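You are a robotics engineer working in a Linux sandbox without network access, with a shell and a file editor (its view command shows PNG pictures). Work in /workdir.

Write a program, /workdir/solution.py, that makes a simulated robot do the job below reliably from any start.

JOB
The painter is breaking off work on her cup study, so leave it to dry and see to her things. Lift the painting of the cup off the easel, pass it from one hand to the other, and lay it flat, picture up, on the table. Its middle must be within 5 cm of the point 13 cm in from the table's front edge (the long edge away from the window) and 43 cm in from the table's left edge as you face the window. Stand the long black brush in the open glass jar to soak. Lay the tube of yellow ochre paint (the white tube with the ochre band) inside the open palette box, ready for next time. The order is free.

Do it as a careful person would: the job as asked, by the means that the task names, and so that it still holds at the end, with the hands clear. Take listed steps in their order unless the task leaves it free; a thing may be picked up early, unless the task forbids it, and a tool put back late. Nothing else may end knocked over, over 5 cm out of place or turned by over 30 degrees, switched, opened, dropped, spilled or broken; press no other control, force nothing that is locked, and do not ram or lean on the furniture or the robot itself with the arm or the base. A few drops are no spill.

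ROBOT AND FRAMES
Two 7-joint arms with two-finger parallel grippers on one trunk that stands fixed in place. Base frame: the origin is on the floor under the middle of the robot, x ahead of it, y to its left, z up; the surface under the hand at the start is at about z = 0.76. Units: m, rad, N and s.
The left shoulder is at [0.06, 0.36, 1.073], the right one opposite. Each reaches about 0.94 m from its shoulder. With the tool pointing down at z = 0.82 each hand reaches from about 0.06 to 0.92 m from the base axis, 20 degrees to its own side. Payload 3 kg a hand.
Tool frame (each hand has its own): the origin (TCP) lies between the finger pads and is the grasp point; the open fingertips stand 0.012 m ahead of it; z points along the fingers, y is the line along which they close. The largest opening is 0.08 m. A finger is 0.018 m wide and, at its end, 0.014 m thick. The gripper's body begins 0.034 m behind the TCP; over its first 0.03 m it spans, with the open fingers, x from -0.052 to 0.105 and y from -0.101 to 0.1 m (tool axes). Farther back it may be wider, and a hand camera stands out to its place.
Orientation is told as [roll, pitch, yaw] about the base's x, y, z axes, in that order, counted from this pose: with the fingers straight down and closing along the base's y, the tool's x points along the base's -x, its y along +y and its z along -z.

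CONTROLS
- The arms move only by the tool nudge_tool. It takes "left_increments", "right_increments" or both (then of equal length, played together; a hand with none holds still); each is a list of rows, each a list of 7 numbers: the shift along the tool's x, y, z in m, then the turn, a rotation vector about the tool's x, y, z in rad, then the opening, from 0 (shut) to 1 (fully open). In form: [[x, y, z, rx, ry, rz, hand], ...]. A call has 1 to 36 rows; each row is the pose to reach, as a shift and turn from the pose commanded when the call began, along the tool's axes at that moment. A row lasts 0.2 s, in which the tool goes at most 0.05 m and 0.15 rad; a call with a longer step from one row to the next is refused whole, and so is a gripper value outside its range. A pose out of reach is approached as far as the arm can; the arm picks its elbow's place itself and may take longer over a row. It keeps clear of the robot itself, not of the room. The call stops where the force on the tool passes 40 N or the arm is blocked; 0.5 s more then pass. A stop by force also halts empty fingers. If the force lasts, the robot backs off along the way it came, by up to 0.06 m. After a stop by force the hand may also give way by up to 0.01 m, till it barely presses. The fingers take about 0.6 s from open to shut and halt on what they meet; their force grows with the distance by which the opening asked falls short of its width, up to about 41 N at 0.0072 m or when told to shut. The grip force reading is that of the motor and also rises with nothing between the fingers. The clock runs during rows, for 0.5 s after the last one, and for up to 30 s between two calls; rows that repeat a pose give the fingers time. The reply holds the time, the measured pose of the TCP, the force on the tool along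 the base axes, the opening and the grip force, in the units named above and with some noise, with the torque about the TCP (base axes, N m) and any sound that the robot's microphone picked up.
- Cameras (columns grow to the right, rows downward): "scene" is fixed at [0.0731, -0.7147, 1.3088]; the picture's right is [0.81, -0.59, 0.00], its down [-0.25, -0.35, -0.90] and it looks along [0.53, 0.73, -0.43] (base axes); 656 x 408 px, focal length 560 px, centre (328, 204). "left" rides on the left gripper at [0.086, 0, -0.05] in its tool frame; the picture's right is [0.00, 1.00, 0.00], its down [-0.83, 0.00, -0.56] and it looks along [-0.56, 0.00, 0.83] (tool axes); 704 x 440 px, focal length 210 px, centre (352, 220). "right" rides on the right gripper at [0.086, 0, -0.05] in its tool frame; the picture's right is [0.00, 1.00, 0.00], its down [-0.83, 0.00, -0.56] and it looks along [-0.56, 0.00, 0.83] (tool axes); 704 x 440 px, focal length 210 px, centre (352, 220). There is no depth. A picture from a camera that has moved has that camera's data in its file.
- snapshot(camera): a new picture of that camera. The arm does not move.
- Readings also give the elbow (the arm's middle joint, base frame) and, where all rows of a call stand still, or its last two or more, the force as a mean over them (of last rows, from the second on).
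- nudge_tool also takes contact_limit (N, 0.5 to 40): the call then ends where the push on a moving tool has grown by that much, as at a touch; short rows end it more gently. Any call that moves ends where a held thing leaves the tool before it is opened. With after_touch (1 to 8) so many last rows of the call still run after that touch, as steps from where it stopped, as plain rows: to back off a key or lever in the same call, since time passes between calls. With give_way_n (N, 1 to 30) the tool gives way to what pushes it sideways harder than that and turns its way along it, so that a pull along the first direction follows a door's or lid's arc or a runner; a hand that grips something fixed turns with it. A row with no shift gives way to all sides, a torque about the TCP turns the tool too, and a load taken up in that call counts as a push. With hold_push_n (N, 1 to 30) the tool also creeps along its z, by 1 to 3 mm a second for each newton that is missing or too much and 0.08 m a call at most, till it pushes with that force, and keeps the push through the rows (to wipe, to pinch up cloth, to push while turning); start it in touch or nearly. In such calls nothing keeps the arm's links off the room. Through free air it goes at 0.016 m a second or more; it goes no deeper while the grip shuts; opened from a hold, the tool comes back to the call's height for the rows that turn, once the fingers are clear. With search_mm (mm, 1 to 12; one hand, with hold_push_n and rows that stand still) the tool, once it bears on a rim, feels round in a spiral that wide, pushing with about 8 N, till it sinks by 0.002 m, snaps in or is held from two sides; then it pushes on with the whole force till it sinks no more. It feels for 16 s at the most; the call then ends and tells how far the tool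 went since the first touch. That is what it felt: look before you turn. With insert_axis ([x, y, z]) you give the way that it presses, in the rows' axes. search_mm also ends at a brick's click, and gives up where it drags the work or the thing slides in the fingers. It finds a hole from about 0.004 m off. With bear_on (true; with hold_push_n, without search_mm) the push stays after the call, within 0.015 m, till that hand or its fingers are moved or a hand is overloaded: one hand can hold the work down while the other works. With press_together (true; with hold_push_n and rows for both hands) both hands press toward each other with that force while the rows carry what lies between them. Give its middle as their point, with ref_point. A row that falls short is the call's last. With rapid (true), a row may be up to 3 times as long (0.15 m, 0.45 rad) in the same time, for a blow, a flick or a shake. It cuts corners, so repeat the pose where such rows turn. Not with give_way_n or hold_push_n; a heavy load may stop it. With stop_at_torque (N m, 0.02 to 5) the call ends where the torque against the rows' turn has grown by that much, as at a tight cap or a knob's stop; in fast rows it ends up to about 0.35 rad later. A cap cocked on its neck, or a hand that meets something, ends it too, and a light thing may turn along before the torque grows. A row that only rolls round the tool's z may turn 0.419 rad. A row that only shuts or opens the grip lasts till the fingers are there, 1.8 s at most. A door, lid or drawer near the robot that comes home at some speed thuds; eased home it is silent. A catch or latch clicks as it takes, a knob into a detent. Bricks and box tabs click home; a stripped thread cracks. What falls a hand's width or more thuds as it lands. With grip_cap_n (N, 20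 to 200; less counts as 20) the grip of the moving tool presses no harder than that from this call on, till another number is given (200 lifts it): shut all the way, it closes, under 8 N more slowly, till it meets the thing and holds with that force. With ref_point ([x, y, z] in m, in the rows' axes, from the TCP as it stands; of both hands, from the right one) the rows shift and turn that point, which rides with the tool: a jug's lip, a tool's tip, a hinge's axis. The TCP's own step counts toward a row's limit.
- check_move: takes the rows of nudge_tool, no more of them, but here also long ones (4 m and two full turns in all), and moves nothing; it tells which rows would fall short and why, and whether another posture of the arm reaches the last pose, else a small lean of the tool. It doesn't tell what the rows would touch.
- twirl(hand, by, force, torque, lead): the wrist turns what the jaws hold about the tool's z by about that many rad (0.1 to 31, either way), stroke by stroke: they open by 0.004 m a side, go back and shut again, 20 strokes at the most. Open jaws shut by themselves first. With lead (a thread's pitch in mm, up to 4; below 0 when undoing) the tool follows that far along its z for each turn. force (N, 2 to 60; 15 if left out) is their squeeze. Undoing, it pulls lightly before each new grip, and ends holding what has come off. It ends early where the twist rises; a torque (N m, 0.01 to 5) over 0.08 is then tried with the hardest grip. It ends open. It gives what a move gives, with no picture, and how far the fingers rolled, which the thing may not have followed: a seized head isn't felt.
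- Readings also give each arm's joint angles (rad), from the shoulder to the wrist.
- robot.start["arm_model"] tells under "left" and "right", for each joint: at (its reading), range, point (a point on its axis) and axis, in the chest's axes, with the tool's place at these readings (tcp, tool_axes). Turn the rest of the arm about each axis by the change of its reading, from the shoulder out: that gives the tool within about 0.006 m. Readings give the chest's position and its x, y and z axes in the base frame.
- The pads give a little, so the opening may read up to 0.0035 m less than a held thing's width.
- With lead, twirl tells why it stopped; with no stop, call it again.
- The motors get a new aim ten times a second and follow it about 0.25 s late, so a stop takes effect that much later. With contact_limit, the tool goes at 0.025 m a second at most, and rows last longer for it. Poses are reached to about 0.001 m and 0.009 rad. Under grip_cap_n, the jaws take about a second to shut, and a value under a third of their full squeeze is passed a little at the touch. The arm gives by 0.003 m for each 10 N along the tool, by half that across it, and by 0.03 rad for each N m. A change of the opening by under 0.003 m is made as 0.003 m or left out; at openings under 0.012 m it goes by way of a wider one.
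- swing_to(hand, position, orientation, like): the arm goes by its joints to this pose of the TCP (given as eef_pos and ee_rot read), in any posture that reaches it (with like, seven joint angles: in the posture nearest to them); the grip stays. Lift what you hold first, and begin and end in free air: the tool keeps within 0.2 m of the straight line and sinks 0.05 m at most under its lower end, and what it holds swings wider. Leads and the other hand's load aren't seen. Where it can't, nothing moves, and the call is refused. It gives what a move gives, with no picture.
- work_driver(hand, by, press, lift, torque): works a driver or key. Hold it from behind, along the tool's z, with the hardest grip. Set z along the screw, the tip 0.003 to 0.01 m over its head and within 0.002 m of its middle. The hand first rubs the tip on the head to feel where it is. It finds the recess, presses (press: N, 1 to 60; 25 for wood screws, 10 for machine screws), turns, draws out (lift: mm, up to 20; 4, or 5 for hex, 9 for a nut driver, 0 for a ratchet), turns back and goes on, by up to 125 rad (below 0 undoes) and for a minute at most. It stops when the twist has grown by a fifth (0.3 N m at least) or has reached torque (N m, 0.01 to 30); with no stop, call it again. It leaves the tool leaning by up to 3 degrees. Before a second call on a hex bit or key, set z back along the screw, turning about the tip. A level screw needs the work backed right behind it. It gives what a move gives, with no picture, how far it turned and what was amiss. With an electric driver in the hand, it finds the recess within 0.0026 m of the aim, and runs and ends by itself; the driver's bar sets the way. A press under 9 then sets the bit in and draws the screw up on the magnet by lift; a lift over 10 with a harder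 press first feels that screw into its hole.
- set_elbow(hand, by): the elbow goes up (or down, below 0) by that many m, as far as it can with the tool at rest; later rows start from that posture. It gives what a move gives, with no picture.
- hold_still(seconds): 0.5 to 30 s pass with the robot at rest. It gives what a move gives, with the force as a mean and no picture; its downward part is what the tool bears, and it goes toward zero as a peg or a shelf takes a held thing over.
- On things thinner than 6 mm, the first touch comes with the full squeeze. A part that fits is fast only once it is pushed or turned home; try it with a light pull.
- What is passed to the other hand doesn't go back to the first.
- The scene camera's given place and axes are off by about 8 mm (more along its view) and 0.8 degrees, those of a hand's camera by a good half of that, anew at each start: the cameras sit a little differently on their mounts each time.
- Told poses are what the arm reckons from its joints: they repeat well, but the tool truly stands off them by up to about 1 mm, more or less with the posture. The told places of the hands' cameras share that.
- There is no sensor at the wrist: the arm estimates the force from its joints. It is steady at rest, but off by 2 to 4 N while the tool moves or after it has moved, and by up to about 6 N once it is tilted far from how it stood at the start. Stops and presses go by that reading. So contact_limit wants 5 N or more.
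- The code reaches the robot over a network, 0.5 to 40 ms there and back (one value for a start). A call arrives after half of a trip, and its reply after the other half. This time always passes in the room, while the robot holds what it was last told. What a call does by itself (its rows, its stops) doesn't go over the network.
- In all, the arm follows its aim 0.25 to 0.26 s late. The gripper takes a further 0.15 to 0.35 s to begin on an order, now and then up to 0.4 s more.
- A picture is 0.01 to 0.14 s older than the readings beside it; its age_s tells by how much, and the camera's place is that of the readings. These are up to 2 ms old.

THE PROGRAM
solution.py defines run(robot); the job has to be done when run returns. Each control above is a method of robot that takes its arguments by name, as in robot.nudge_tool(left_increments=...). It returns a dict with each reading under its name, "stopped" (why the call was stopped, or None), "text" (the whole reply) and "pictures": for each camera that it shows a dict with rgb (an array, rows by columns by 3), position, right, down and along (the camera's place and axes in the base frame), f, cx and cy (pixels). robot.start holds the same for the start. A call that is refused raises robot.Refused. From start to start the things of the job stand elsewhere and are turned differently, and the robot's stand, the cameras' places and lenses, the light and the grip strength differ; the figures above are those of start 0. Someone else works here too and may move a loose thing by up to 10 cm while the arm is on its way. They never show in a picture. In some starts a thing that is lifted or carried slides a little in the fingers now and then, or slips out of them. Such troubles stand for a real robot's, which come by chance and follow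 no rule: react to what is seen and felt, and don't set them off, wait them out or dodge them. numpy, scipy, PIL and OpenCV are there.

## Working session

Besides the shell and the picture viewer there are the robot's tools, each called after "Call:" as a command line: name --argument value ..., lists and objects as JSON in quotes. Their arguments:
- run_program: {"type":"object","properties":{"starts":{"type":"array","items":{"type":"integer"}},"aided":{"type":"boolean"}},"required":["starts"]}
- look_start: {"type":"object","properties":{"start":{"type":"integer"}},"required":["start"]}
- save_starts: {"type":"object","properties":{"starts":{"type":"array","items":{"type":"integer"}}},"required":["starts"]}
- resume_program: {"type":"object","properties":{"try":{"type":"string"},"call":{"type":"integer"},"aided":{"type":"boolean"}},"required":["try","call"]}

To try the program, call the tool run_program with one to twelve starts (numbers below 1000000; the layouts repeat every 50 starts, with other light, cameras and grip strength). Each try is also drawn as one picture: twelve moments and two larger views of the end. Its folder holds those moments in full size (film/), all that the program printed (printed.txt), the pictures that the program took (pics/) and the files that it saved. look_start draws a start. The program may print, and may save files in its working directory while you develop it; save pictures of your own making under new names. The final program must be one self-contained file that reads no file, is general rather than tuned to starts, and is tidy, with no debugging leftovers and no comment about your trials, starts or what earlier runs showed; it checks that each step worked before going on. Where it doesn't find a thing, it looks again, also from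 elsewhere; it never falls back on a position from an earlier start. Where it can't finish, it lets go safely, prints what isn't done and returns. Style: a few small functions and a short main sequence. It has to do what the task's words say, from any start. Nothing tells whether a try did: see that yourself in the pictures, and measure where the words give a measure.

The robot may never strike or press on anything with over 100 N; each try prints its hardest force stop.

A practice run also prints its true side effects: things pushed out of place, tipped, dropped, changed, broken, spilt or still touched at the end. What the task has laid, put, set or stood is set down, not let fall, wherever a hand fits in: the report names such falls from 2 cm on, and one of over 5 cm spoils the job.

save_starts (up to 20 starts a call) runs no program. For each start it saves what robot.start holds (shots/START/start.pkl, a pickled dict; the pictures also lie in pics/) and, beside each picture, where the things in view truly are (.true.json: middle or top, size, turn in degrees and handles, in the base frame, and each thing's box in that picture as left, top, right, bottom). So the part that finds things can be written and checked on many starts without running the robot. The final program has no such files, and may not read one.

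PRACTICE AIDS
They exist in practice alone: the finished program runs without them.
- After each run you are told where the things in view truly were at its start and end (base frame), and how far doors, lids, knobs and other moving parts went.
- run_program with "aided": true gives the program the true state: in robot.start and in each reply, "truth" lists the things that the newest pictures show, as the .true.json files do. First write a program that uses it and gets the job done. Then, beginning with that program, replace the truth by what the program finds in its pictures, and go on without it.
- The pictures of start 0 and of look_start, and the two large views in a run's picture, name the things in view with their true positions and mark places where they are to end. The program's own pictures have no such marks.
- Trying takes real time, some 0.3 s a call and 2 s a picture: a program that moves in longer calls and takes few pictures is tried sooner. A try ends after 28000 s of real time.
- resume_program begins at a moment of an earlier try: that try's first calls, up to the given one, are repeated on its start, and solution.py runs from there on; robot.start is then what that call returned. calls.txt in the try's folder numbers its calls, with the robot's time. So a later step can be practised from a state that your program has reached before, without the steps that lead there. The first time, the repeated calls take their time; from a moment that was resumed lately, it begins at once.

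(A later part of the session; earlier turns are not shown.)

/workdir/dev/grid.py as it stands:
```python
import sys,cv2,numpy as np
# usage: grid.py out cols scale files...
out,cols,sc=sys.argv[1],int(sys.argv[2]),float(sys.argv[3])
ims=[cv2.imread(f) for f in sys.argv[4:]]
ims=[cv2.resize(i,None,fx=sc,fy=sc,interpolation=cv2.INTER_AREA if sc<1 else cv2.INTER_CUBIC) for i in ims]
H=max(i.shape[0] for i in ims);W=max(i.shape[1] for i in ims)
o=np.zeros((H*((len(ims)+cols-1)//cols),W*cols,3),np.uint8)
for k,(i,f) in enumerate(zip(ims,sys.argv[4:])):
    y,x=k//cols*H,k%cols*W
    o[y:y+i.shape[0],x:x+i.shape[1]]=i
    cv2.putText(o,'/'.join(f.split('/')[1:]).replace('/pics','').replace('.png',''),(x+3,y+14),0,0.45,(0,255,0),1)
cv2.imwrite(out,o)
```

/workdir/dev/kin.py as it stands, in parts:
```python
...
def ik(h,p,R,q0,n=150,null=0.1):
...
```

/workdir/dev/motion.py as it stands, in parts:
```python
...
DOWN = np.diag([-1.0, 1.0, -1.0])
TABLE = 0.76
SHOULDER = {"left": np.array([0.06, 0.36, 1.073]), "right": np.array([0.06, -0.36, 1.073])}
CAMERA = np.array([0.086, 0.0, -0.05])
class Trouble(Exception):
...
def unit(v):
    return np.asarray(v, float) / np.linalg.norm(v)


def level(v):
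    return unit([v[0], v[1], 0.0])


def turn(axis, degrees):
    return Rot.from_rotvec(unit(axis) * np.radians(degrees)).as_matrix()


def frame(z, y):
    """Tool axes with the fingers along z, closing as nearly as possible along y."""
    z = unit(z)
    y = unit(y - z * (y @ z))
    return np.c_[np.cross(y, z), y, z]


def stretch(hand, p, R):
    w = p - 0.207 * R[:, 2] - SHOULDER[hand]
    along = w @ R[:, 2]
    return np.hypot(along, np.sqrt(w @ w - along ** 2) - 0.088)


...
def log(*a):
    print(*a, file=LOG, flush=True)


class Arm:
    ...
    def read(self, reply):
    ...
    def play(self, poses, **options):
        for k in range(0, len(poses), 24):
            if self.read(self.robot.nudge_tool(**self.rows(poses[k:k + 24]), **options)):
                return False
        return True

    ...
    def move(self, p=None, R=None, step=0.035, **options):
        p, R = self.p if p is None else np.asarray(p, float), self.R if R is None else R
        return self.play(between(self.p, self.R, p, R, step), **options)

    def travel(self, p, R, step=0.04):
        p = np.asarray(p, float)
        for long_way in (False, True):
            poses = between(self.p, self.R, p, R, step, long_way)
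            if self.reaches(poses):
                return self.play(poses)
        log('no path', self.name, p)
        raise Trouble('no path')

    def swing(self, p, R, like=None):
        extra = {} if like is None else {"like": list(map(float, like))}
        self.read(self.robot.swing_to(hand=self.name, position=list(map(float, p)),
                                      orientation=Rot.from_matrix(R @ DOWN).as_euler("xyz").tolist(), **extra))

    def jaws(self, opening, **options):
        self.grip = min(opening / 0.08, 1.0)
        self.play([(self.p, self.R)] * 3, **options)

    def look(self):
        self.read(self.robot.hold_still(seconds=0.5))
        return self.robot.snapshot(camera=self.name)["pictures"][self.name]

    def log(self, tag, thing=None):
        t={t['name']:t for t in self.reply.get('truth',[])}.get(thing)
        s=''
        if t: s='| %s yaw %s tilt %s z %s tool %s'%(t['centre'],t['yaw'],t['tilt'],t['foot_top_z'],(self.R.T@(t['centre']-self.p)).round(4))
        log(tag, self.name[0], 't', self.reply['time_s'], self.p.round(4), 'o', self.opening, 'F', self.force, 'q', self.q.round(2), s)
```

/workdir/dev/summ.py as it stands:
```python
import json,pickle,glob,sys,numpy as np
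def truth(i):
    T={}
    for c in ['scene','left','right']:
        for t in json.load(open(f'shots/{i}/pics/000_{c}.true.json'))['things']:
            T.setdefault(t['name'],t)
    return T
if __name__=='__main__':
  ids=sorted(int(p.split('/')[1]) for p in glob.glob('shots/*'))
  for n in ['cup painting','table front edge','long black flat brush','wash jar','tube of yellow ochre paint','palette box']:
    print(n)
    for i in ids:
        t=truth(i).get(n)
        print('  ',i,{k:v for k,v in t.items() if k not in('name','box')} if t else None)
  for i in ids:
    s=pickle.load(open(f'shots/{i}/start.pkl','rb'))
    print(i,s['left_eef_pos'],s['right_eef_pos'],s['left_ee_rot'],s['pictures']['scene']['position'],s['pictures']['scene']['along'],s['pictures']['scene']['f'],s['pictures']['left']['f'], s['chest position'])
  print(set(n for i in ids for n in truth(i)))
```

View /workdir/view/a.png

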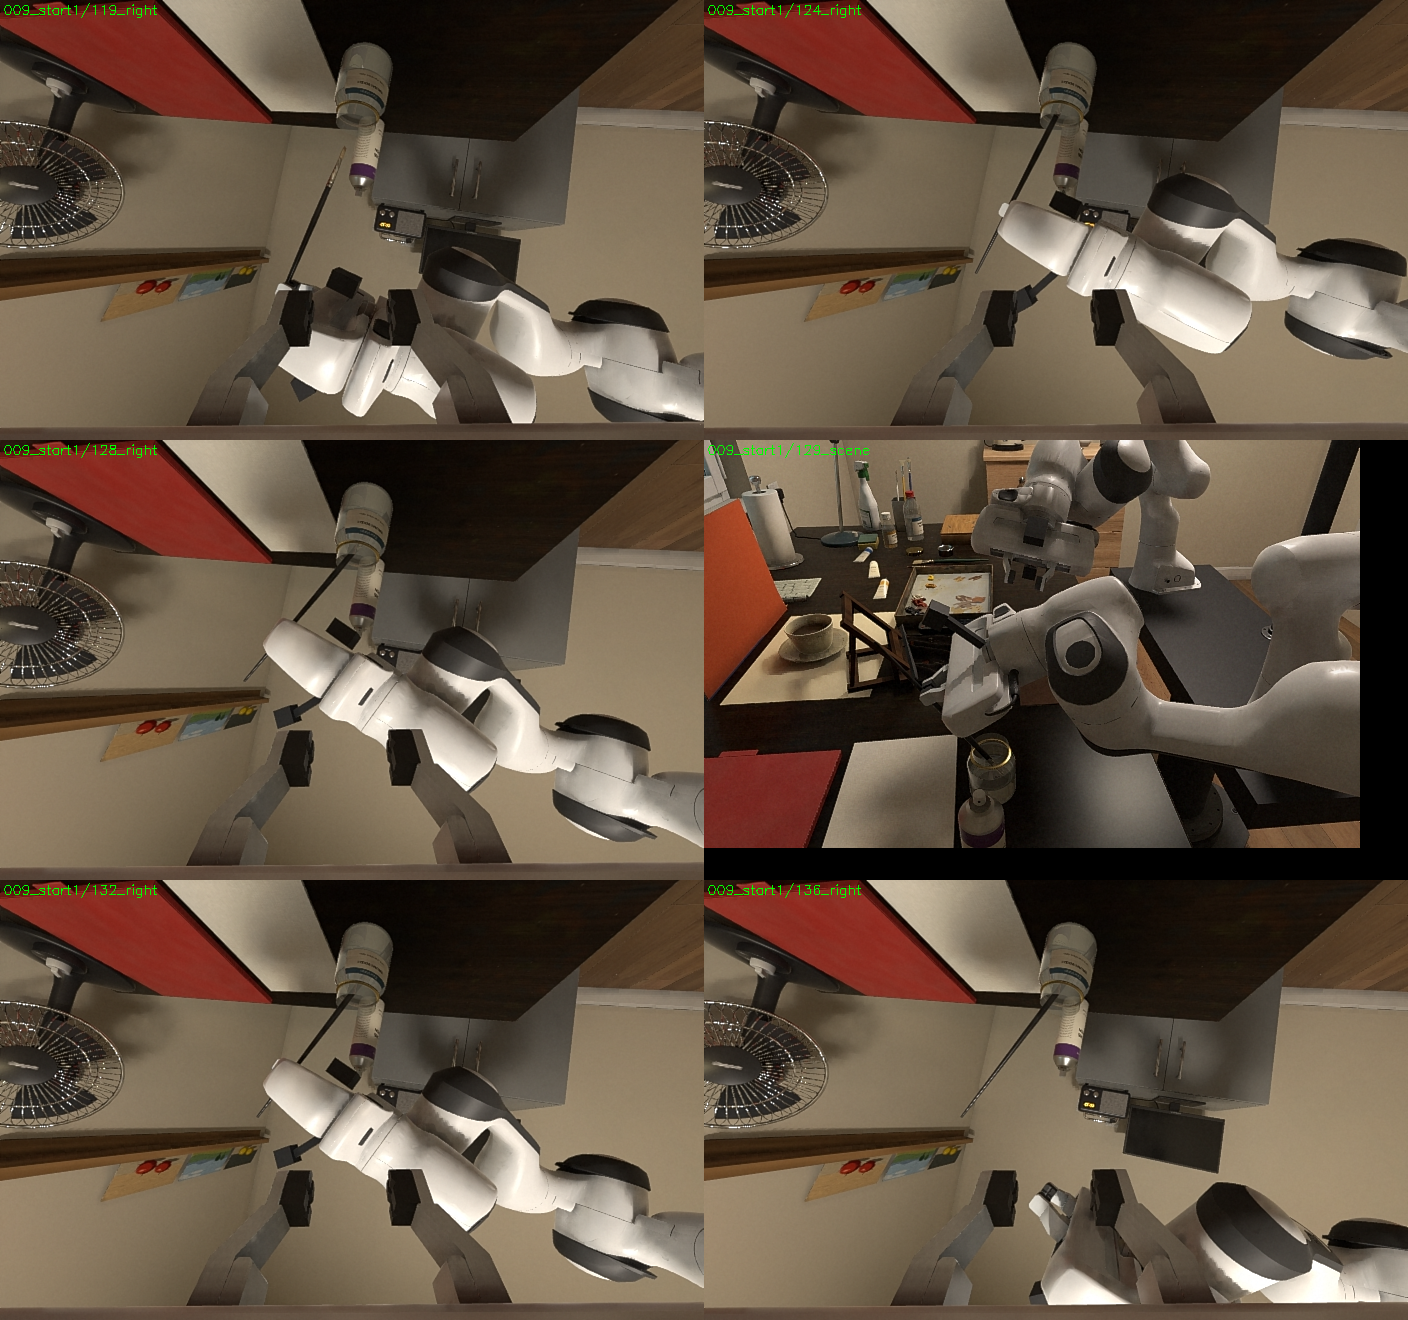

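```bash
cd /workdir
cat > dev/jarik.py <<'EOF'
import sys; sys.path.insert(0,'dev')
from kin import *
from summ import truth
np.set_printoptions(precision=2,suppress=True,linewidth=170)
Z=np.array([0,0,1.]); lo,hi=np.array(M['left']['range']).T
J=[np.array(truth(i)['wash jar']['top']) for i in range(50) if 'wash jar' in truth(i)]
J=np.array(J); print(J.min(0),J.max(0))
for j in [(.46,.25),(.46,.55),(.6,.4),(.75,.25),(.75,.58),(.86,.3),(.86,.55)]:
  for ang in(-90,-70,-50,-30,60):
    az=np.arctan2(j[1]-.36,j[0]-.06); a=az+np.radians(ang); e=np.array([np.cos(a),np.sin(a),0]); out=[]
    q=np.array([-az,0.2,0,2,np.sign(-ang)*1.5,1.0,0.3 if ang<0 else -2])
    for h,lean in((.115,15),(0,22)):
        up=Z*np.cos(np.radians(lean))+e*np.sin(np.radians(lean)); y=np.cross(e,Z)
        q,err=ik('left',np.r_[j,.764+h]+up*.215,np.c_[up,y,np.cross(up,y)],q,n=80); out+=[q,round(err,3),round(min((q-lo).min(),(hi-q).min()),2)]
    print(j,ang,*out)
B=[]
for i in range(50):
    T=truth(i); t=T.get('long black flat brush')
    if t: B.append((i,*t['centre'][:2],t['yaw']))
print(np.array(B).T)
EOF
python dev/jarik.py
```

```text
[0.48 0.24 0.76] [0.77 0.53 0.76]
(0.46, 0.25) -90 [ 0.11 -0.15 -0.18  2.45  1.13  1.62  0.78] 0.0 0.58 [ 0.17  0.05 -0.12  2.52  1.18  1.37  0.58] 0.0 0.52
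(0.46, 0.25) -70 [ 0.13 -0.3  -0.16  2.62  1.38  1.32  0.85] 0.0 0.42 [ 0.19 -0.03 -0.1   2.62  1.5   1.16  0.6 ] 0.0 0.42
(0.46, 0.25) -50 [ 0.19 -0.42 -0.11  2.73  1.7   0.98  0.85] 0.0 0.31 [ 0.23 -0.08 -0.07  2.68  1.88  0.93  0.56] 0.0 0.36
(0.46, 0.25) -30 [ 0.26 -0.47 -0.04  2.75  2.14  0.65  0.71] 0.0 0.29 [ 0.27 -0.1  -0.02  2.68  2.34  0.74  0.43] 0.0 0.36
(0.46, 0.25) 60 [ 0.37 -0.36  0.15  2.68 -1.53  1.15 -0.86] 0.0 0.35 [ 0.32 -0.06  0.09  2.65 -1.68  1.04 -0.59] 0.0 0.38
(0.46, 0.55) -90 [-0.6  -0.07 -0.17  2.37  1.15  1.62  0.79] 0.0 0.67 [-0.54  0.11 -0.12  2.43  1.19  1.38  0.6 ] 0.0 0.61
(0.46, 0.55) -70 [-0.57 -0.21 -0.15  2.54  1.4   1.32  0.85] 0.0 0.5 [-0.51  0.04 -0.1   2.53  1.5   1.16  0.62] 0.0 0.5
(0.46, 0.55) -50 [-0.51 -0.33 -0.11  2.64  1.72  0.98  0.84] 0.0 0.39 [-0.47 -0.01 -0.07  2.59  1.88  0.93  0.58] 0.0 0.45
(0.46, 0.55) -30 [-0.45 -0.37 -0.04  2.66  2.15  0.66  0.7 ] 0.0 0.37 [-0.44 -0.03 -0.03  2.59  2.33  0.73  0.44] 0.0 0.45
(0.46, 0.55) 60 [-0.35 -0.28  0.14  2.6  -1.55  1.15 -0.85] 0.0 0.44 [-0.4   0.01  0.09  2.57 -1.68  1.04 -0.61] 0.0 0.47
(0.6, 0.4) -90 [-0.23  0.19 -0.12  2.05  1.22  1.63  0.86] 0.0 0.99 [-0.16  0.34 -0.09  2.1   1.21  1.41  0.69] 0.0 0.93
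(0.6, 0.4) -70 [-0.19  0.06 -0.11  2.23  1.45  1.31  0.89] 0.0 0.81 [-0.14  0.26 -0.07  2.22  1.5   1.16  0.71] 0.0 0.82
(0.6, 0.4) -50 [-0.14 -0.04 -0.07  2.34  1.75  0.98  0.86] 0.0 0.7 [-0.1   0.22 -0.05  2.28  1.85  0.9   0.67] 0.0 0.76
(0.6, 0.4) -30 [-0.09 -0.07 -0.02  2.36  2.16  0.66  0.71] 0.0 0.68 [-0.06  0.21 -0.02  2.27  2.28  0.67  0.53] 0.0 0.58
(0.6, 0.4) 60 [ 0.02  0.    0.09  2.3  -1.59  1.15 -0.88] 0.0 0.74 [-0.03  0.24  0.06  2.26 -1.67  1.03 -0.7 ] 0.0 0.78
(0.75, 0.25) -90 [-0.02  0.64 -0.05  1.39  1.27  1.65  1.07] 0.0 1.01 [ 0.06  0.75 -0.07  1.45  1.21  1.49  0.93] 0.0 0.98
(0.75, 0.25) -70 [ 0.03  0.48 -0.04  1.64  1.45  1.3   1.06] 0.0 1.02 [ 0.09  0.65 -0.05  1.62  1.44  1.16  0.95] 0.0 1.08
(0.75, 0.25) -50 [ 0.08  0.39 -0.02  1.78  1.7   0.93  1.01] 0.0 1.06 [ 0.13  0.6  -0.01  1.7   1.71  0.84  0.92] 0.0 1.13
(0.75, 0.25) -30 [0.13 0.36 0.02 1.8  2.04 0.58 0.87] 0.0 0.83 [0.17 0.6  0.01 1.68 2.07 0.54 0.79] 0.0 0.79
(0.75, 0.25) 60 [ 0.27  0.43  0.03  1.73 -1.57  1.12 -1.04] 0.0 1.3 [ 0.21  0.62  0.03  1.68 -1.57  1.   -0.94] 0.0 1.11
(0.75, 0.58) -90 [-0.49  0.74 -0.04  1.24  1.27  1.67  1.12] 0.0 0.95 [-0.4   0.84 -0.07  1.3   1.22  1.51  0.98] 0.0 0.89
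(0.75, 0.58) -70 [-0.44  0.56 -0.04  1.53  1.44  1.3   1.1 ] 0.0 0.98 [-0.38  0.73 -0.05  1.5   1.42  1.17  1.  ] 0.0 1.0
(0.75, 0.58) -50 [-0.39  0.46 -0.01  1.68  1.67  0.93  1.05] 0.0 1.02 [-0.34  0.67 -0.01  1.59  1.68  0.83  0.97] 0.0 1.06
(0.75, 0.58) -30 [-0.34  0.43  0.03  1.7   1.99  0.56  0.92] 0.0 0.87 [-0.3   0.67  0.01  1.57  2.01  0.51  0.86] 0.0 0.85
(0.75, 0.58) 60 [-0.2   0.5   0.02  1.62 -1.55  1.11 -1.08] 0.0 1.23 [-0.26  0.69  0.03  1.56 -1.54  1.   -0.99] 0.0 1.04
(0.86, 0.3) -90 [-0.17  1.34  0.31  0.27  0.99  1.71  1.52] 0.014 0.16 [-0.27  1.38  0.74  0.53  0.45  1.48  1.39] 0.004 0.35
(0.86, 0.3) -70 [-0.05  0.86 -0.04  1.05  1.41  1.31  1.28] 0.0 0.8 [ 0.01  1.03 -0.06  1.    1.37  1.21  1.21] 0.0 0.7
(0.86, 0.3) -50 [ 0.01  0.72 -0.02  1.29  1.58  0.91  1.22] 0.0 0.86 [ 0.06  0.94 -0.04  1.17  1.55  0.84  1.19] 0.0 0.79
(0.86, 0.3) -30 [0.06 0.68 0.02 1.33 1.82 0.51 1.13] 0.0 0.95 [ 0.11  0.94 -0.01  1.16  1.77  0.47  1.16] 0.0 0.79
(0.86, 0.3) 60 [ 0.18  0.78  0.01  1.2  -1.48  1.1  -1.25] 0.0 0.95 [ 0.12  0.97  0.03  1.11 -1.44  1.01 -1.2 ] 0.0 0.76
(0.86, 0.55) -90 [-0.49  1.36  0.49  0.25  0.8   1.67  1.54] 0.031 0.14 [-0.73  1.42  1.1   0.72  0.09  1.34  1.46] 0.022 0.31
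(0.86, 0.55) -70 [-0.36  0.98 -0.04  0.85  1.4   1.32  1.36] 0.0 0.72 [-0.3   1.16 -0.07  0.78  1.35  1.23  1.3 ] 0.0 0.57
(0.86, 0.55) -50 [-0.29  0.8  -0.03  1.16  1.55  0.91  1.28] 0.0 0.8 [-0.24  1.03 -0.05  1.01  1.51  0.84  1.27] 0.0 0.7
(0.86, 0.55) -30 [-0.23  0.76  0.01  1.21  1.76  0.51  1.21] 0.0 0.87 [-0.18  1.03 -0.03  1.02  1.68  0.47  1.28] 0.0 0.7
(0.86, 0.55) 60 [-0.13  0.87  0.01  1.05 -1.45  1.11 -1.31] 0.0 0.86 [-0.19  1.07  0.04  0.94 -1.41  1.03 -1.28] 0.0 0.66
[[   0.      1.      2.      3.      4.      5.      6.      7.      8.      9.     10.     11.     12.     13.     14.     15.     16.     17.     18.     19.
    20.     21.     22.     23.     24.     25.     26.     27.     28.     29.     30.     31.     32.     33.     34.     35.     36.     37.     38.     39.
    40.     41.     42.     43.     44.     45.     46.     47.     48.     49.  ]
 [   0.42    0.43    0.25    0.37    0.32    0.31    0.34    0.38    0.37    0.33    0.41    0.41    0.37    0.35    0.39    0.32    0.45    0.36    0.42    0.37
     0.42    0.34    0.24    0.33    0.42    0.35    0.42    0.28    0.41    0.4     0.35    0.44    0.35    0.39    0.38    0.44    0.3     0.47    0.36    0.36
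     0.42    0.35    0.5     0.32    0.47    0.37    0.4     0.33    0.29    0.35]
 [  -0.03   -0.35   -0.35   -0.02   -0.06   -0.35   -0.37   -0.16   -0.37   -0.09   -0.28   -0.27   -0.16   -0.38   -0.12   -0.16   -0.23   -0.06   -0.18   -0.37
    -0.21   -0.34   -0.33   -0.16   -0.34   -0.06   -0.21   -0.33   -0.23   -0.2    -0.27   -0.07   -0.33   -0.35   -0.17   -0.18   -0.32   -0.3    -0.48   -0.16
    -0.41   -0.14   -0.31   -0.24   -0.34   -0.22   -0.08   -0.4    -0.18   -0.16]
 [  75.   -127.    109.    -69.    -42.   -121.    118.    -59.   -126.    -86.     41.     99.   -140.    123.     72.    -85.   -106.     84.    -58.     85.
   118.   -109.     92.    119.   -132.    128.    -92.    128.    -65.   -112.    133.     69.   -120.     94.    -89.    102.    -39.     70.   -113.    156.
  -178.    -84.     84.     91.   -119.    148.    -65.    108.    -45.   -130.  ]]
```

```bash
cd /workdir && python - <<'EOF'
import sys; sys.path.insert(0,'dev')
from summ import truth
import json
T=truth(1)
for n,t in T.items(): print({k:v for k,v in t.items() if k!='box'})
EOF
sed -n 1,200p runs/009_start1/calls.txt | cut -c1-150 | head -8
```

```text
{'name': 'cup painting', 'centre': [0.818, 0.072, 0.86], 'size': [0.24, 0.18, 0.004], 'yaw': -74.0, 'tilt': 52, 'foot_top_z': [0.787, 0.932]}
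{'name': 'table front edge', 'top': [0.43, -0.2, 0.76], 'size': [1.44, 0.22], 'yaw': -90.0}
{'name': 'long black flat brush', 'centre': [0.429, -0.355, 0.764], 'size': [0.305, 0.011, 0.009], 'yaw': -127.0, 'tilt': 1, 'foot_top_z': [0.757, 0.77]}
{'name': 'wash jar', 'top': [0.576, 0.442, 0.764], 'size': [0.049, 0.049], 'yaw': -33.0}
{'name': 'tube of yellow ochre paint', 'centre': [0.9, -0.327, 0.767], 'size': [0.024, 0.035, 0.104], 'yaw': -90.0, 'tilt': 83, 'foot_top_z': [0.749, 0.785]}
{'name': 'palette', 'top': [0.694, -0.263, 0.764], 'size': [0.325, 0.24], 'yaw': -91.0}
{'name': 'eraser', 'centre': [0.585, 0.25, 0.766], 'size': [0.062, 0.022, 0.012], 'yaw': -80.0, 'tilt': 0, 'foot_top_z': [0.76, 0.772]}
{'name': 'black paint rag', 'centre': [0.692, 0.057, 0.766], 'corners': [[0.795, -0.055, 0.761], [0.755, 0.145, 0.77], [0.597, 0.184, 0.761], [0.63, -0.051, 0.762]], 'top_z': 0.788, 'own_corners': [[0.597, 0.184, 0.761], [0.63, -0.051, 0.762], [0.795, -0.055, 0.761], [0.755, 0.145, 0.77]], 'lies_open': 0.71}
{'name': 'palette box', 'centre': [0.694, -0.263, 0.777], 'size': [0.335, 0.25, 0.035], 'yaw': -91.0, 'tilt': 0, 'foot_top_z': [0.76, 0.795]}
{'name': 'blob of yellow paint', 'centre': [0.763, -0.386, 0.773], 'moves': 'slides', 'axis': [0.0, 0.0, -1.0], 'now': -0.0, 'shut_open': [0.0, 0.002]}
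{'name': 'blob of yellow ochre paint', 'centre': [0.756, -0.325, 0.773], 'moves': 'slides', 'axis': [0.0, 0.0, -1.0], 'now': -0.0, 'shut_open': [0.0, 0.002]}
{'name': 'remote number seven key', 'centre': [0.62, -0.058, 0.78], 'handles': [[0.62, -0.058, 0.782]], 'moves': 'slides', 'axis': [0.0, 0.0, -1.0], 'now': -0.0, 'shut_open': [0.0, 0.001]}
{'name': 'red round brush', 'centre': [0.723, -0.504, 0.763], 'size': [0.27, 0.009, 0.007], 'yaw': -2.0, 'tilt': 1, 'foot_top_z': [0.758, 0.769]}
{'name': 'remote number zero key', 'centre': [0.605, -0.071, 0.78], 'handles': [[0.605, -0.071, 0.782]], 'moves': 'slides', 'axis': [0.0, 0.0, -1.0], 'now': -0.0, 'shut_open': [0.0, 0.001]}
{'name': 'table easel', 'centre': [0.824, 0.075, 0.842], 'size': [0.239, 0.142, 0.163], 'yaw': -74.0, 'tilt': 0, 'foot_top_z': [0.76, 0.924]}
{'name': 'remote number eight key', 'centre': [0.62, -0.071, 0.78], 'handles': [[0.62, -0.071, 0.782]], 'moves': 'slides', 'axis': [0.0, 0.0, -1.0], 'now': -0.0, 'shut_open': [0.0, 0.001]}
1 1.2 s nudge_tool
2 1.2 s check_move
3 2.7 s nudge_tool
4 3.4 s nudge_tool
5 3.4 s check_move
6 5.5 s nudge_tool
7 5.5 s check_move
8 10.8 s nudge_tool
```

```bash
cd /workdir && python - <<'EOF'
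s=open('dev/motion.py').read()
s=s.replace('''        log('no path', self.name, p)
        raise Trouble('no path')
''','''        log('no path, swing', self.name, p)
        self.swing(p, R, self.home)
''')
s=s.replace('''    def look(self):
''','''    def look(self):
        if not PICS: return
''')
open('dev/motion.py','w').write(s)
EOF
cat > dev/a2.py <<'EOF'

np.set_printoptions(precision=4, suppress=True, linewidth=170)
PICS=True
DO='t'
PARK={'left':np.array([0.42,0.45,1.10]),'right':np.array([0.36,-0.6,1.10])}
def truth(A):
    A.read(A.robot.hold_still(seconds=0.5))
    T.update({t['name']:t for t in A.reply['truth']}); return T
def park(a):
    a.move(np.r_[a.p[:2],max(a.p[2],1.05)])
    a.swing(PARK[a.name],DOWN@turn(Z,0),like=[0,0,0,2.3,0,0.9,0])
def view(eye,target,side):
    d=unit(np.asarray(target)-eye); y=unit(np.cross(d,side)); R=frame(turn(y,15)@d,y)
    return eye-R@CAMERA,R
def azimuth(hand,p):
    return np.degrees(np.arctan2(*(p-SHOULDER[hand])[1::-1]))
def twist(hand,p,R):
    "how far the last joint stands from its middle, degrees"
    return abs((np.degrees(np.arctan2(-R[1,0],-R[0,0]))-azimuth(hand,p)+45+180)%360-180)
def panel(t):
    yaw=np.radians(t['yaw']); tl=np.radians(t['tilt'])
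    a=np.array([np.cos(yaw),np.sin(yaw),0]); u=np.cross(Z,a)*np.cos(tl)+Z*np.sin(tl)
    return np.array(t['centre']),a,u,np.cross(a,u)
def painting(robot,L,Rt):
    N='cup painting'
    e=T['table front edge']['top']; goal=np.array([e[0],e[1]+0.4,TABLE])
    c,a,u,n=panel(T[N])
    G=frame(a,n); g=c-a*0.098+u*0.055+n*0.001
    pre=g-a*0.06
    L.travel(pre+Z*0.13,G); L.jaws(0.044)
    L.move(pre,G); L.log('pre',N)
    c,a,u,n=panel(truth(L)[N]); P=np.c_[a,u,n]
    G=frame(a,n); g=c-a*0.098+u*0.055+n*0.001
    L.move(g,G,step=0.015)
    L.jaws(0); L.log('shut',N)
    held_p,held_R=L.R.T@(c-L.p),L.R.T@P
    L.move(L.p+u*0.025+n*0.01,step=0.008); L.log('lift1',N)
    L.move(L.p+Z*0.06-X*0.05,step=0.02); L.log('lift2',N)
    a=turn(Z,-68)@X; u=np.cross(Z,a); H=np.c_[a,u,Z]; hc=np.array([0.46,0.08,0.97])
    R=H@held_R.T
    L.travel(hc-R@held_p,R,step=0.025); L.log('hand',N)
    Rt.travel(*view(hc+a*0.13-u*0.06+Z*0.2,hc,-u)); Rt.look()
    hc,a,u,n=panel(truth(L)[N]); u=np.cross(Z,a); G2=frame(-a,Z); L.log('seen',N)
    g2=hc+a*0.098
    Rt.travel(g2+a*0.09+Z*0.1,G2);Rt.move(g2+a*0.06,G2)
    Rt.move(g2,G2,step=0.015)
    Rt.jaws(0); Rt.log('shut',N); L.read(Rt.reply)
    L.jaws(0.06); L.move(L.p-L.R[:,2]*0.07); Rt.read(L.reply); Rt.log('alone',N)
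    L.move(L.p+Z*0.12+Y*0.05,turn(L.R[:,2],-40)@L.R)
    L.travel(*view(goal+[0.02,0.22,0.36],goal,-Y)); L.log('away',N); L.look()
    far=goal+Y*0.12
    def pose(tilt,length,gap):
        d=turn(X,-tilt)@Y
        return far+Z*gap-d*length,frame(d,Z)
    Rt.travel(*pose(60,0.219,0.03),step=0.025); Rt.log('over',N); L.look()
    Rt.move(*pose(60,0.219,0.0),step=0.005,contact_limit=7); Rt.log('stood',N)
    Rt.jaws(0.012); Rt.log('open',N)
    Rt.move(*pose(60,0.238,0.001),step=0.005); Rt.log('slid',N)
    Rt.jaws(0); Rt.log('shut',N)
    Rt.play([pose(t,0.238,0.003) for t in np.linspace(60,24,13)]); Rt.log('low',N); L.look()
    for w in (0.03,0.055,0.08):
        Rt.jaws(w); Rt.log('open',N)
    G4=frame(turn(X,-50)@Y,Z)
    E1=far-Y*0.24+Z*0.012
    Rt.move(E1-G4@np.array([0,-0.04,0.012]),G4,step=0.006); Rt.log('low',N)
    for k in range(3):
        Rt.move(Rt.p-Y*0.01,step=0.003); Rt.log('out',N)
    Rt.move(Rt.p-Y*0.03+Z*0.15); L.look(); L.log('end',N); log('goal',goal)
def brush_pose():
    t=T['long black flat brush']; yaw=np.radians(t['yaw'])
    return np.array(t['centre']),np.array([np.cos(yaw),np.sin(yaw),0])
def pick_brush(A,s):
    N='long black flat brush'
    for k in range(2):
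        c,d=brush_pose()
        g=c+d*(0.1525-s); R=min([frame(-Z,k*np.cross(d,Z)) for k in(1,-1)],key=lambda R:twist(A.name,g,R))
        A.travel([g[0],g[1],0.92],R); A.log('hover',N); truth(A)
        if np.linalg.norm(brush_pose()[0]-c)<0.003: break
    A.jaws(0.035); A.look()
    A.move([g[0],g[1],0.79],R)
    A.move([g[0],g[1],0.7725],R,step=0.005,contact_limit=8); A.log('down',N)
    A.jaws(0); A.log('shut',N)
    A.move(A.p+Z*0.03,step=0.01); A.log('up',N)
    return np.sign(R[:,0]@d)
def brush(robot,L,Rt):
    N='long black flat brush'
    c,d=brush_pose()
    S=0.215
    if stretch('left',c+d*(0.1525-S),DOWN)>0.69:
        pick_brush(Rt,0.1525)
        e=T['table front edge']['top']
        c=np.array([e[0]-0.05,e[1]+0.05,0.764]); R=min([frame(-Z,X),frame(-Z,-X)],key=lambda R:twist('right',c,R))
        Rt.move(Rt.p+Z*0.04)
        Rt.travel([c[0],c[1],0.84],R,step=0.025); Rt.move([c[0],c[1],0.7735],R,step=0.008); Rt.log('put',N); Rt.jaws(0.035)
        park(Rt); truth(Rt)
    side=pick_brush(L,S)
    L.move(L.p+Z*0.2,step=0.025); L.log('high',N)
    jar=np.array(T['wash jar']['top']); e=turn(Z,azimuth('left',jar)-50)@X
    def pose(tip,lean):
        up=turn(np.cross(Z,e),lean)@Z; R=frame(np.cross(up,np.cross(e,Z)),side*np.cross(Z,e))
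        if (R[:,0]@up)*side>0: R=R@turn(Z,180)
        return tip+up*S-R[:,2]*0.0085,R
    p,R=pose(jar+Z*0.125,12)
    L.travel([0.5,0.3,1.12],frame(-Z,R[:,1]),step=0.03); L.log('mid',N)
    L.travel(p,R,step=0.025); L.log('above',N)
    w=turn(Z,100)@e
    Rt.travel(*view(jar-w*0.24+Z*0.30,jar+Z*0.11,-w-Z)); Rt.look(); Rt.log('watch')
    jar=np.array(truth(L)['wash jar']['top'])
    L.move(*pose(jar+Z*0.125,12)); L.log('above',N)
    L.move(*pose(jar+Z*0.08,12),step=0.008,contact_limit=8); L.log('in',N)
    L.move(*pose(jar+Z*0.012-e*0.018,16),step=0.008,contact_limit=8); L.log('in',N)
    L.move(*pose(jar+Z*0.003-e*0.022,22),step=0.008,contact_limit=8); L.log('in',N); Rt.look()
    L.jaws(0.03); L.log('open',N)
    L.move(L.p-L.R[:,2]*0.05,step=0.015); L.log('back',N)
    L.move(L.p-e*0.05+Z*0.12); Rt.look(); Rt.log('end',N); log('jar',jar)
def hand_points(w):
    fingers=[(x,s*(w/2+o),z) for s in(-1,1) for x in(-.009,.009) for z,t in[(.012,.014),(-.008,.014),(-.03,.026)] for o in(0,t)]
    body=[(x,y,-.034) for y in np.linspace(-.1,.1,41) for x in(-.02,.02)]
    rest=[(x,y,z) for y in(-.015,0,.015) for x,z in[(-.04,-.036),(-.052,-.036),(-.052,-.05),(.09,-.043),(.072,-.06),(.1,-.058),(.108,-.073)]]
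    return np.array(fingers+body+rest)
def box_clear(W,box):
    c,u=box; v=np.cross(Z,u)
    d=np.maximum(np.abs((W-c)@u)-.1675,np.abs((W-c)@v)-.125)
    return np.minimum(np.maximum(np.abs(d+.0025)-.0025,W[...,2]-.795),np.maximum(d,W[...,2]-.785)).min(-1)
def plan_tube(g,d,box):
    best=None
    for skew,tilt,lean,flip in itertools.product(range(-60,61,10),range(-40,41,5),(-10,-5,0,5,10),(1,-1)):
        R=turn(d,lean)@turn(Z,skew)@frame(-Z,flip*np.cross(d,Z))@turn(Y,tilt)
        w=.025/np.cos(np.radians(skew))+.018*abs(np.tan(np.radians(skew)))+.012
        H=hand_points(w)@R.T
        p=g-R[:,2]*0.007; p[2]=max(p[2],.7615-H[:,2].min())
        s=stretch('right',p,R)
        if w>.08 or p[2]>.782 or s>.716 or twist('right',p,R)>150: continue
        cl=box_clear(H+p,box)
        cost=abs(skew)/60+abs(tilt)/80+abs(lean)/30+max(0,.006-cl)*400+max(0,s-.708)*60+twist('right',p,R)/1000
        if best is None or cost<best[0]: best=(cost,p,R,w,(skew,tilt,lean,flip,round(cl,4),round(s,4)))
    return best
def tube(robot,A):
    N='tube of yellow ochre paint'
    c=np.array(T[N]['centre'])
    A.travel(*view(c+[-0.13,0,0.25],c,-X)); A.look(); truth(A)
    t=T[N]; c=np.array(t['centre']); d=turn(Z,t['yaw'])@X
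    b=T['palette box']; box=np.array(b['centre']),turn(Z,b['yaw'])@X
    g=c+d*0.022; g[2]=0.771
    best=plan_tube(g,d,box); log('plan',best and (best[0],best[3],best[4]))
    if best is None or best[0]>4: return
    _,p,R,w,_=best
    A.travel(p-R[:,2]*0.02+Z*0.06-level(p-SHOULDER['right'])*0.0,R); A.jaws(w); A.look(); A.log('hover',N)
    A.move(p+Z*0.02,R,step=0.015)
    A.move(p,R,step=0.005,contact_limit=8); A.log('down',N); log('want',p); A.look()
    A.jaws(0,grip_cap_n=20); A.log('shut',N); A.look()
    h=A.p[2]
    A.move(A.p+Z*0.06,step=0.012); A.log('up',N)
    q=box[0].copy(); q[2]=h+0.004
    A.move(q+Z*0.06,step=0.025); A.log('over',N); A.look()
    A.move(q+Z*0.02,step=0.015)
    A.move(q,step=0.005,contact_limit=8); A.log('down',N)
    A.jaws(0.045); A.log('open',N)
    A.move(A.p+Z*0.15); A.look(); A.log('end',N)
def run(robot):
    global T
    L,Rt=Arm(robot,'left'),Arm(robot,'right')
    T={t['name']:t for t in robot.start['truth']}
    park(L); park(Rt)
    try:
        if 'p' in DO: painting(robot,L,Rt); park(Rt); park(L)
        if 'b' in DO: truth(L); brush(robot,L,Rt); park(Rt); park(L)
        if 't' in DO: tube(robot,Rt)
    except robot.Refused as e:
        log('REFUSED',e); print('refused')
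EOF
sed -i "s/^DO=.*/DO='t'/; s/^PICS=.*/PICS=True/" dev/a2.py; cat dev/motion.py dev/a2.py > solution.py
```

```text
(no output)
```

Call:
run_program --starts '[1,12]' --aided true

```text
start 1: the program ran to its end; ended at 38 s after 31 calls; force stops 0; side effects: canvas doesn't lie flat; picture: runs/010_start1/film.png
truly, at the start (base frame, m): cup painting middle [0.818, 0.072, 0.86], turned -74.0 degrees; table front edge top [0.43, -0.2, 0.76], turned -90.0 degrees; long black flat brush middle [0.429, -0.355, 0.764], turned -127.0 degrees; wash jar top [0.576, 0.442, 0.764], turned -33.0 degrees; tube of yellow ochre paint middle [0.9, -0.327, 0.767], turned -90.0 degrees; palette top [0.694, -0.263, 0.764], turned -91.0 degrees; eraser middle [0.585, 0.25, 0.766], turned -80.0 degrees; black paint rag middle [0.692, 0.057, 0.766], its own corners [[0.597, 0.184, 0.761], [0.63, -0.051, 0.762], [0.795, -0.055, 0.761], [0.755, 0.145, 0.77]], 71% lying open; palette box middle [0.694, -0.263, 0.777], turned -91.0 degrees; blob of yellow paint middle [0.763, -0.386, 0.773], slid to -0.0 (shut 0.0, open 0.002); blob of yellow ochre paint middle [0.756, -0.325, 0.773], slid to -0.0 (shut 0.0, open 0.002); remote number seven key middle [0.62, -0.058, 0.78], slid to -0.0 (shut 0.0, open 0.001); red round brush middle [0.723, -0.504, 0.763], turned -2.0 degrees; remote number zero key middle [0.605, -0.071, 0.78], slid to -0.0 (shut 0.0, open 0.001); table easel middle [0.824, 0.075, 0.842], turned -74.0 degrees; remote number eight key middle [0.62, -0.071, 0.78], slid to -0.0 (shut 0.0, open 0.001)
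truly, at the end (base frame, m): cup painting middle [0.818, 0.072, 0.86], turned -74.0 degrees; table front edge top [0.43, -0.2, 0.76], turned -90.0 degrees; long black flat brush middle [0.429, -0.355, 0.764], turned -127.0 degrees; wash jar top [0.576, 0.442, 0.764], turned -33.0 degrees; tube of yellow ochre paint middle [0.719, -0.235, 0.78], turned -57.0 degrees; palette top [0.694, -0.263, 0.764], turned -91.0 degrees; cap of the yellow ochre paint tube middle [0.679, -0.267, 0.782], turned -57.0 degrees; belly of the yellow ochre paint tube middle [0.714, -0.236, 0.785], turned to 0.0 degrees (shut 0.0, open 4.0); palette box middle [0.694, -0.263, 0.777], turned -91.0 degrees; blob of crimson paint middle [0.767, -0.234, 0.772], slid to -0.0 (shut 0.0, open 0.002); blob of yellow ochre paint middle [0.756, -0.325, 0.773], slid to -0.0 (shut 0.0, open 0.002); blob of white paint middle [0.785, -0.242, 0.775], slid to -0.0 (shut 0.0, open 0.002); blob of orange paint middle [0.776, -0.207, 0.776], slid to 0.0 (shut 0.0, open 0.002); blob of violet paint middle [0.788, -0.165, 0.774], slid to -0.0 (shut 0.0, open 0.002); blob of brown paint middle [0.709, -0.127, 0.773], slid to -0.0 (shut 0.0, open 0.002); blob of yellow paint middle [0.763, -0.386, 0.773], slid to -0.0 (shut 0.0, open 0.002)
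truly, parts that move: blob of yellow paint slides from 0 (shut) to 2 (open) mm: -0 at the start, -0 to -0 on the way, -0 at the end; blob of yellow ochre paint slides from 0 (shut) to 2 (open) mm: -0 at the start, -0 to -0 on the way, -0 at the end; remote number seven key slides from 0 (shut) to 1 (open) mm: -0 at the start, -0 to -0 on the way, -0 at the end; remote number zero key slides from 0 (shut) to 1 (open) mm: -0 at the start, -0 to -0 on the way, -0 at the end; remote number eight key slides from 0 (shut) to 1 (open) mm: -0 at the start, -0 to -0 on the way, -0 at the end; varnish spray button slides from 0 (shut) to 3 (open) mm: -0 at the start, -0 to -0 on the way, -0 at the end; blob of crimson paint slides from 0 (shut) to 2 (open) mm: -0 at the start, -0 to -0 on the way, -0 at the end; blob of white paint slides from 0 (shut) to 2 (open) mm: -0 at the start, -0 to -0 on the way, -0 at the end

start 12: the program ran to its end; ended at 36 s after 31 calls; force stops 0; side effects: canvas doesn't lie flat; picture: runs/010_start12/film.png
truly, at the start (base frame, m): cup painting middle [0.768, 0.123, 0.86], turned -74.0 degrees; table front edge top [0.38, -0.15, 0.76], turned -90.0 degrees; long black flat brush middle [0.368, -0.157, 0.764], turned -140.0 degrees; wash jar top [0.676, 0.325, 0.764], turned 96.0 degrees; tube of yellow ochre paint middle [0.85, -0.277, 0.767], turned -90.0 degrees; palette top [0.645, -0.213, 0.764], turned -91.0 degrees; palette box middle [0.645, -0.213, 0.777], turned -91.0 degrees; blob of yellow ochre paint middle [0.706, -0.275, 0.773], slid to -0.0 (shut 0.0, open 0.002); blob of crimson paint middle [0.717, -0.184, 0.772], slid to -0.0 (shut 0.0, open 0.002); blob of brown paint middle [0.659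, -0.077, 0.773], slid to -0.0 (shut 0.0, open 0.002); remote number zero key middle [0.555, -0.021, 0.78], slid to -0.0 (shut 0.0, open 0.001); remote number eight key middle [0.57, -0.021, 0.78], slid to -0.0 (shut 0.0, open 0.001); blob of orange paint middle [0.726, -0.157, 0.776], slid to -0.0 (shut 0.0, open 0.002); blob of white paint middle [0.735, -0.191, 0.775], slid to -0.0 (shut 0.0, open 0.002); remote number five key middle [0.585, -0.021, 0.78], slid to -0.0 (shut 0.0, open 0.001); remote number two key middle [0.6, -0.021, 0.78], slid to -0.0 (shut 0.0, open 0.001)
truly, at the end (base frame, m): cup painting middle [0.768, 0.123, 0.86], turned -74.0 degrees; table front edge top [0.38, -0.15, 0.76], turned -90.0 degrees; long black flat brush middle [0.368, -0.157, 0.764], turned -140.0 degrees; wash jar top [0.676, 0.325, 0.764], turned 96.0 degrees; tube of yellow ochre paint middle [0.645, -0.19, 0.777], turned -90.0 degrees; palette top [0.645, -0.213, 0.764], turned -91.0 degrees; belly of the yellow ochre paint tube middle [0.645, -0.194, 0.782], turned to 0.0 degrees (shut 0.0, open 4.0); cap of the yellow ochre paint tube middle [0.645, -0.241, 0.783], turned -90.0 degrees; palette box middle [0.645, -0.213, 0.777], turned -91.0 degrees; blob of crimson paint middle [0.717, -0.184, 0.772], slid to -0.0 (shut 0.0, open 0.002); blob of yellow ochre paint middle [0.706, -0.275, 0.773], slid to -0.0 (shut 0.0, open 0.002); blob of white paint middle [0.735, -0.191, 0.775], slid to -0.0 (shut 0.0, open 0.002); blob of orange paint middle [0.726, -0.157, 0.776], slid to -0.0 (shut 0.0, open 0.002); blob of violet paint middle [0.738, -0.114, 0.774], slid to -0.0 (shut 0.0, open 0.002); blob of brown paint middle [0.659, -0.077, 0.773], slid to -0.0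 (shut 0.0, open 0.002); blob of yellow paint middle [0.713, -0.335, 0.773], slid to -0.0 (shut 0.0, open 0.002)
truly, parts that move: blob of yellow ochre paint slides from 0 (shut) to 2 (open) mm: -0 at the start, -0 to -0 on the way, -0 at the end; blob of crimson paint slides from 0 (shut) to 2 (open) mm: -0 at the start, -0 to -0 on the way, -0 at the end; blob of brown paint slides from 0 (shut) to 2 (open) mm: -0 at the start, -0 to -0 on the way, -0 at the end; remote number zero key slides from 0 (shut) to 1 (open) mm: -0 at the start, -0 to -0 on the way, -0 at the end; remote number eight key slides from 0 (shut) to 1 (open) mm: -0 at the start, -0 to -0 on the way, -0 at the end; blob of orange paint slides from 0 (shut) to 2 (open) mm: -0 at the start, -0 to -0 on the way, -0 at the end; blob of white paint slides from 0 (shut) to 2 (open) mm: -0 at the start, -0 to -0 on the way, -0 at the end; remote number five key slides from 0 (shut) to 1 (open) mm: -0 at the start, -0 to -0 on the way, -0 at the end
```

```bash
cd /workdir && cat runs/010_start1/log.txt runs/010_start12/log.txt | cut -c1-260; grep -i belly runs/010_start1/printed.txt; python dev/grid.py view/a.png 3 0.8 runs/010_start1/pics/0[1-9]*_right.png runs/010_start1/pics/00[1-9]*_right.png runs/010_start12/pics/0[1-9]*_right.png runs/010_start12/pics/00[1-9]*_right.png
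```

```text
plan (np.float64(1.310355070159576), np.float64(0.07234466033820608), (-50, 20, 0, -1, np.float64(0.0077), np.float64(0.7102)))
hover r t 19.7 [ 0.8931 -0.3534  0.8553] o 0.072 F [ 1.3 -0.3  0.4] q [ 0.21  1.16 -0.45  0.94  0.8   0.94  2.07] | [0.9, -0.327, 0.767] yaw -90.0 tilt 83 z [0.749, 0.785] tool [-0.0095 -0.0153  0.0906]
down r t 22.7 [ 0.898  -0.3509  0.7785] o 0.072 F [1.5 0.2 0.9] q [ 0.21  1.39 -0.55  0.74  0.94  0.93  2.08] | [0.9, -0.327, 0.767] yaw -90.0 tilt 83 z [0.749, 0.785] tool [ 0.012  -0.0171  0.0164]
want [ 0.8982 -0.3505  0.7776]
shut r t 25.8 [ 0.8983 -0.3502  0.7777] o 0.0247 F [0.6 0.9 0.7] q [ 0.2   1.39 -0.55  0.73  0.94  0.93  2.08] | [0.925, -0.326, 0.768] yaw -137.0 tilt 83 z [0.75, 0.786] tool [ 0.0306 -0.0013  0.0213]
up r t 28.3 [ 0.8978 -0.3506  0.8373] o 0.0247 F [ 0.1  0.  -2.7] q [ 0.24  1.25 -0.57  0.85  0.92  0.97  2.07] | [0.925, -0.326, 0.827] yaw -137.0 tilt 83 z [0.809, 0.846] tool [ 0.031  -0.0012  0.0221]
over r t 30.6 [ 0.6945 -0.2624  0.8412] o 0.0247 F [ 1.2  2.  -0.5] q [ 0.73  0.65 -0.6   1.98  1.12  0.54  1.76] | [0.721, -0.238, 0.831] yaw -138.0 tilt 83 z [0.813, 0.849] tool [ 0.0304 -0.0016  0.0218]
STOP right stopped in row 5 (right hand): the force on the tool changed by as much as was asked; the commanded pose now lies on the row's line, as far along as the tool got
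down r t 34.4 [ 0.694  -0.2623  0.7878] o 0.0247 F [-0.3 -0.5  2.6] q [ 0.66  0.75 -0.5   1.93  1.23  0.48  1.66] | [0.721, -0.238, 0.781] yaw -48.0 tilt 90 z [0.769, 0.794] tool [ 0.0319 -0.0011  0.0187]
open r t 35.7 [ 0.694  -0.2623  0.7877] o 0.0446 F [-0.4 -0.4  2.2] q [ 0.66  0.75 -0.5   1.93  1.23  0.48  1.66] | [0.719, -0.235, 0.78] yaw -57.0 tilt 87 z [0.759, 0.8] tool [ 0.0319 -0.0047  0.0197]
end r t 38.2 [ 0.6935 -0.2627  0.9371] o 0.0446 F [-0.5  0.6 -0.4] q [ 0.83  0.45 -0.73  2.03  0.86  0.62  1.96] | [0.719, -0.235, 0.78] yaw -57.0 tilt 87 z [0.759, 0.8] tool [-0.0184 -0.0051  0.1604]
plan (np.float64(0.1580023324581819), np.float64(0.037000000000000005), (0, 5, 0, -1, np.float64(0.0151), np.float64(0.7088)))
hover r t 17.6 [ 0.8504 -0.3009  0.8581] o 0.0373 F [2.  0.  0.9] q [ 0.12  1.1  -0.13  0.89  0.22  1.16  1.54] | [0.85, -0.277, 0.767] yaw -90.0 tilt 83 z [0.749, 0.785] tool [ 0.0157 -0.0006  0.0929]
down r t 20.6 [ 0.8494 -0.3001  0.7776] o 0.0373 F [ 0.  -0.6  0.9] q [ 0.12  1.25 -0.12  0.82  0.23  1.08  1.54] | [0.85, -0.277, 0.767] yaw -90.0 tilt 83 z [0.749, 0.785] tool [0.0221 0.0006 0.0126]
want [ 0.85   -0.2996  0.778 ]
shut r t 23.2 [ 0.8496 -0.3002  0.778 ] o 0.026 F [0.3 0.  0.3] q [ 0.11  1.26 -0.12  0.79  0.23  1.1   1.54] | [0.85, -0.277, 0.767] yaw -95.0 tilt 83 z [0.749, 0.785] tool [0.0221 0.0005 0.013 ]
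up r t 25.9 [ 0.8493 -0.2993  0.837 ] o 0.026 F [ 1.6  0.6 -0.8] q [ 0.12  1.14 -0.13  0.87  0.22  1.15  1.55] | [0.849, -0.276, 0.826] yaw -96.0 tilt 83 z [0.808, 0.844] tool [ 0.0222 -0.0002  0.013 ]
over r t 28.3 [ 0.6446 -0.2137  0.841 ] o 0.026 F [ 1.8  0.2 -0.9] q [ 0.35  0.5  -0.12  2.02  0.25  0.62  1.62] | [0.644, -0.191, 0.83] yaw -95.0 tilt 83 z [0.812, 0.848] tool [ 0.0217 -0.0005  0.0129]
STOP right stopped in row 5 (right hand): the force on the tool changed by as much as was asked; the commanded pose now lies on the row's line, as far along as the tool got
down r t 32.1 [ 0.6455 -0.2133  0.787 ] o 0.026 F [ 0.2  0.3 -0.2] q [ 0.33  0.62 -0.09  2.    0.28  0.53  1.58] | [0.645, -0.19, 0.777] yaw -90.0 tilt 83 z [0.758, 0.795] tool [ 0.0223 -0.0004  0.012 ]
open r t 33.6 [ 0.6455 -0.2133  0.787 ] o 0.045 F [-0.2  0.6 -0.4] q [ 0.33  0.62 -0.09  2.    0.28  0.53  1.58] | [0.645, -0.19, 0.777] yaw -90.0 tilt 83 z [0.758, 0.795] tool [ 0.0223 -0.0004  0.012 ]
end r t 36.1 [ 0.6447 -0.2123  0.9371] o 0.045 F [ 0.2 -0.6 -1.1] q [ 0.38  0.32 -0.16  2.01  0.19  0.81  1.67] | [0.645, -0.19, 0.777] yaw -90.0 tilt 83 z [0.758, 0.795] tool [0.008  0.0014 0.1614][ WARN:0@0.060] global loadsave.cpp:275 findDecoder imread_('runs/010_start1/pics/00[1-9]*_right.png'): can't open/read file: check file path/integrity
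Traceback (most recent call last):
  File "/workdir/dev/grid.py", line 5, in <module>
    ims=[cv2.resize(i,None,fx=sc,fy=sc,interpolation=cv2.INTER_AREA if sc<1 else cv2.INTER_CUBIC) for i in ims]
         ~~~~~~~~~~^^^^^^^^^^^^^^^^^^^^^^^^^^^^^^^^^^^^^^^^^^^^^^^^^^^^^^^^^^^^^^^^^^^^^^^^^^^^^^
cv2.error: OpenCV(4.12.0) /io/opencv/modules/imgproc/src/resize.cpp:4208: error: (-215:Assertion failed) !ssize.empty() in function 'resize'
```

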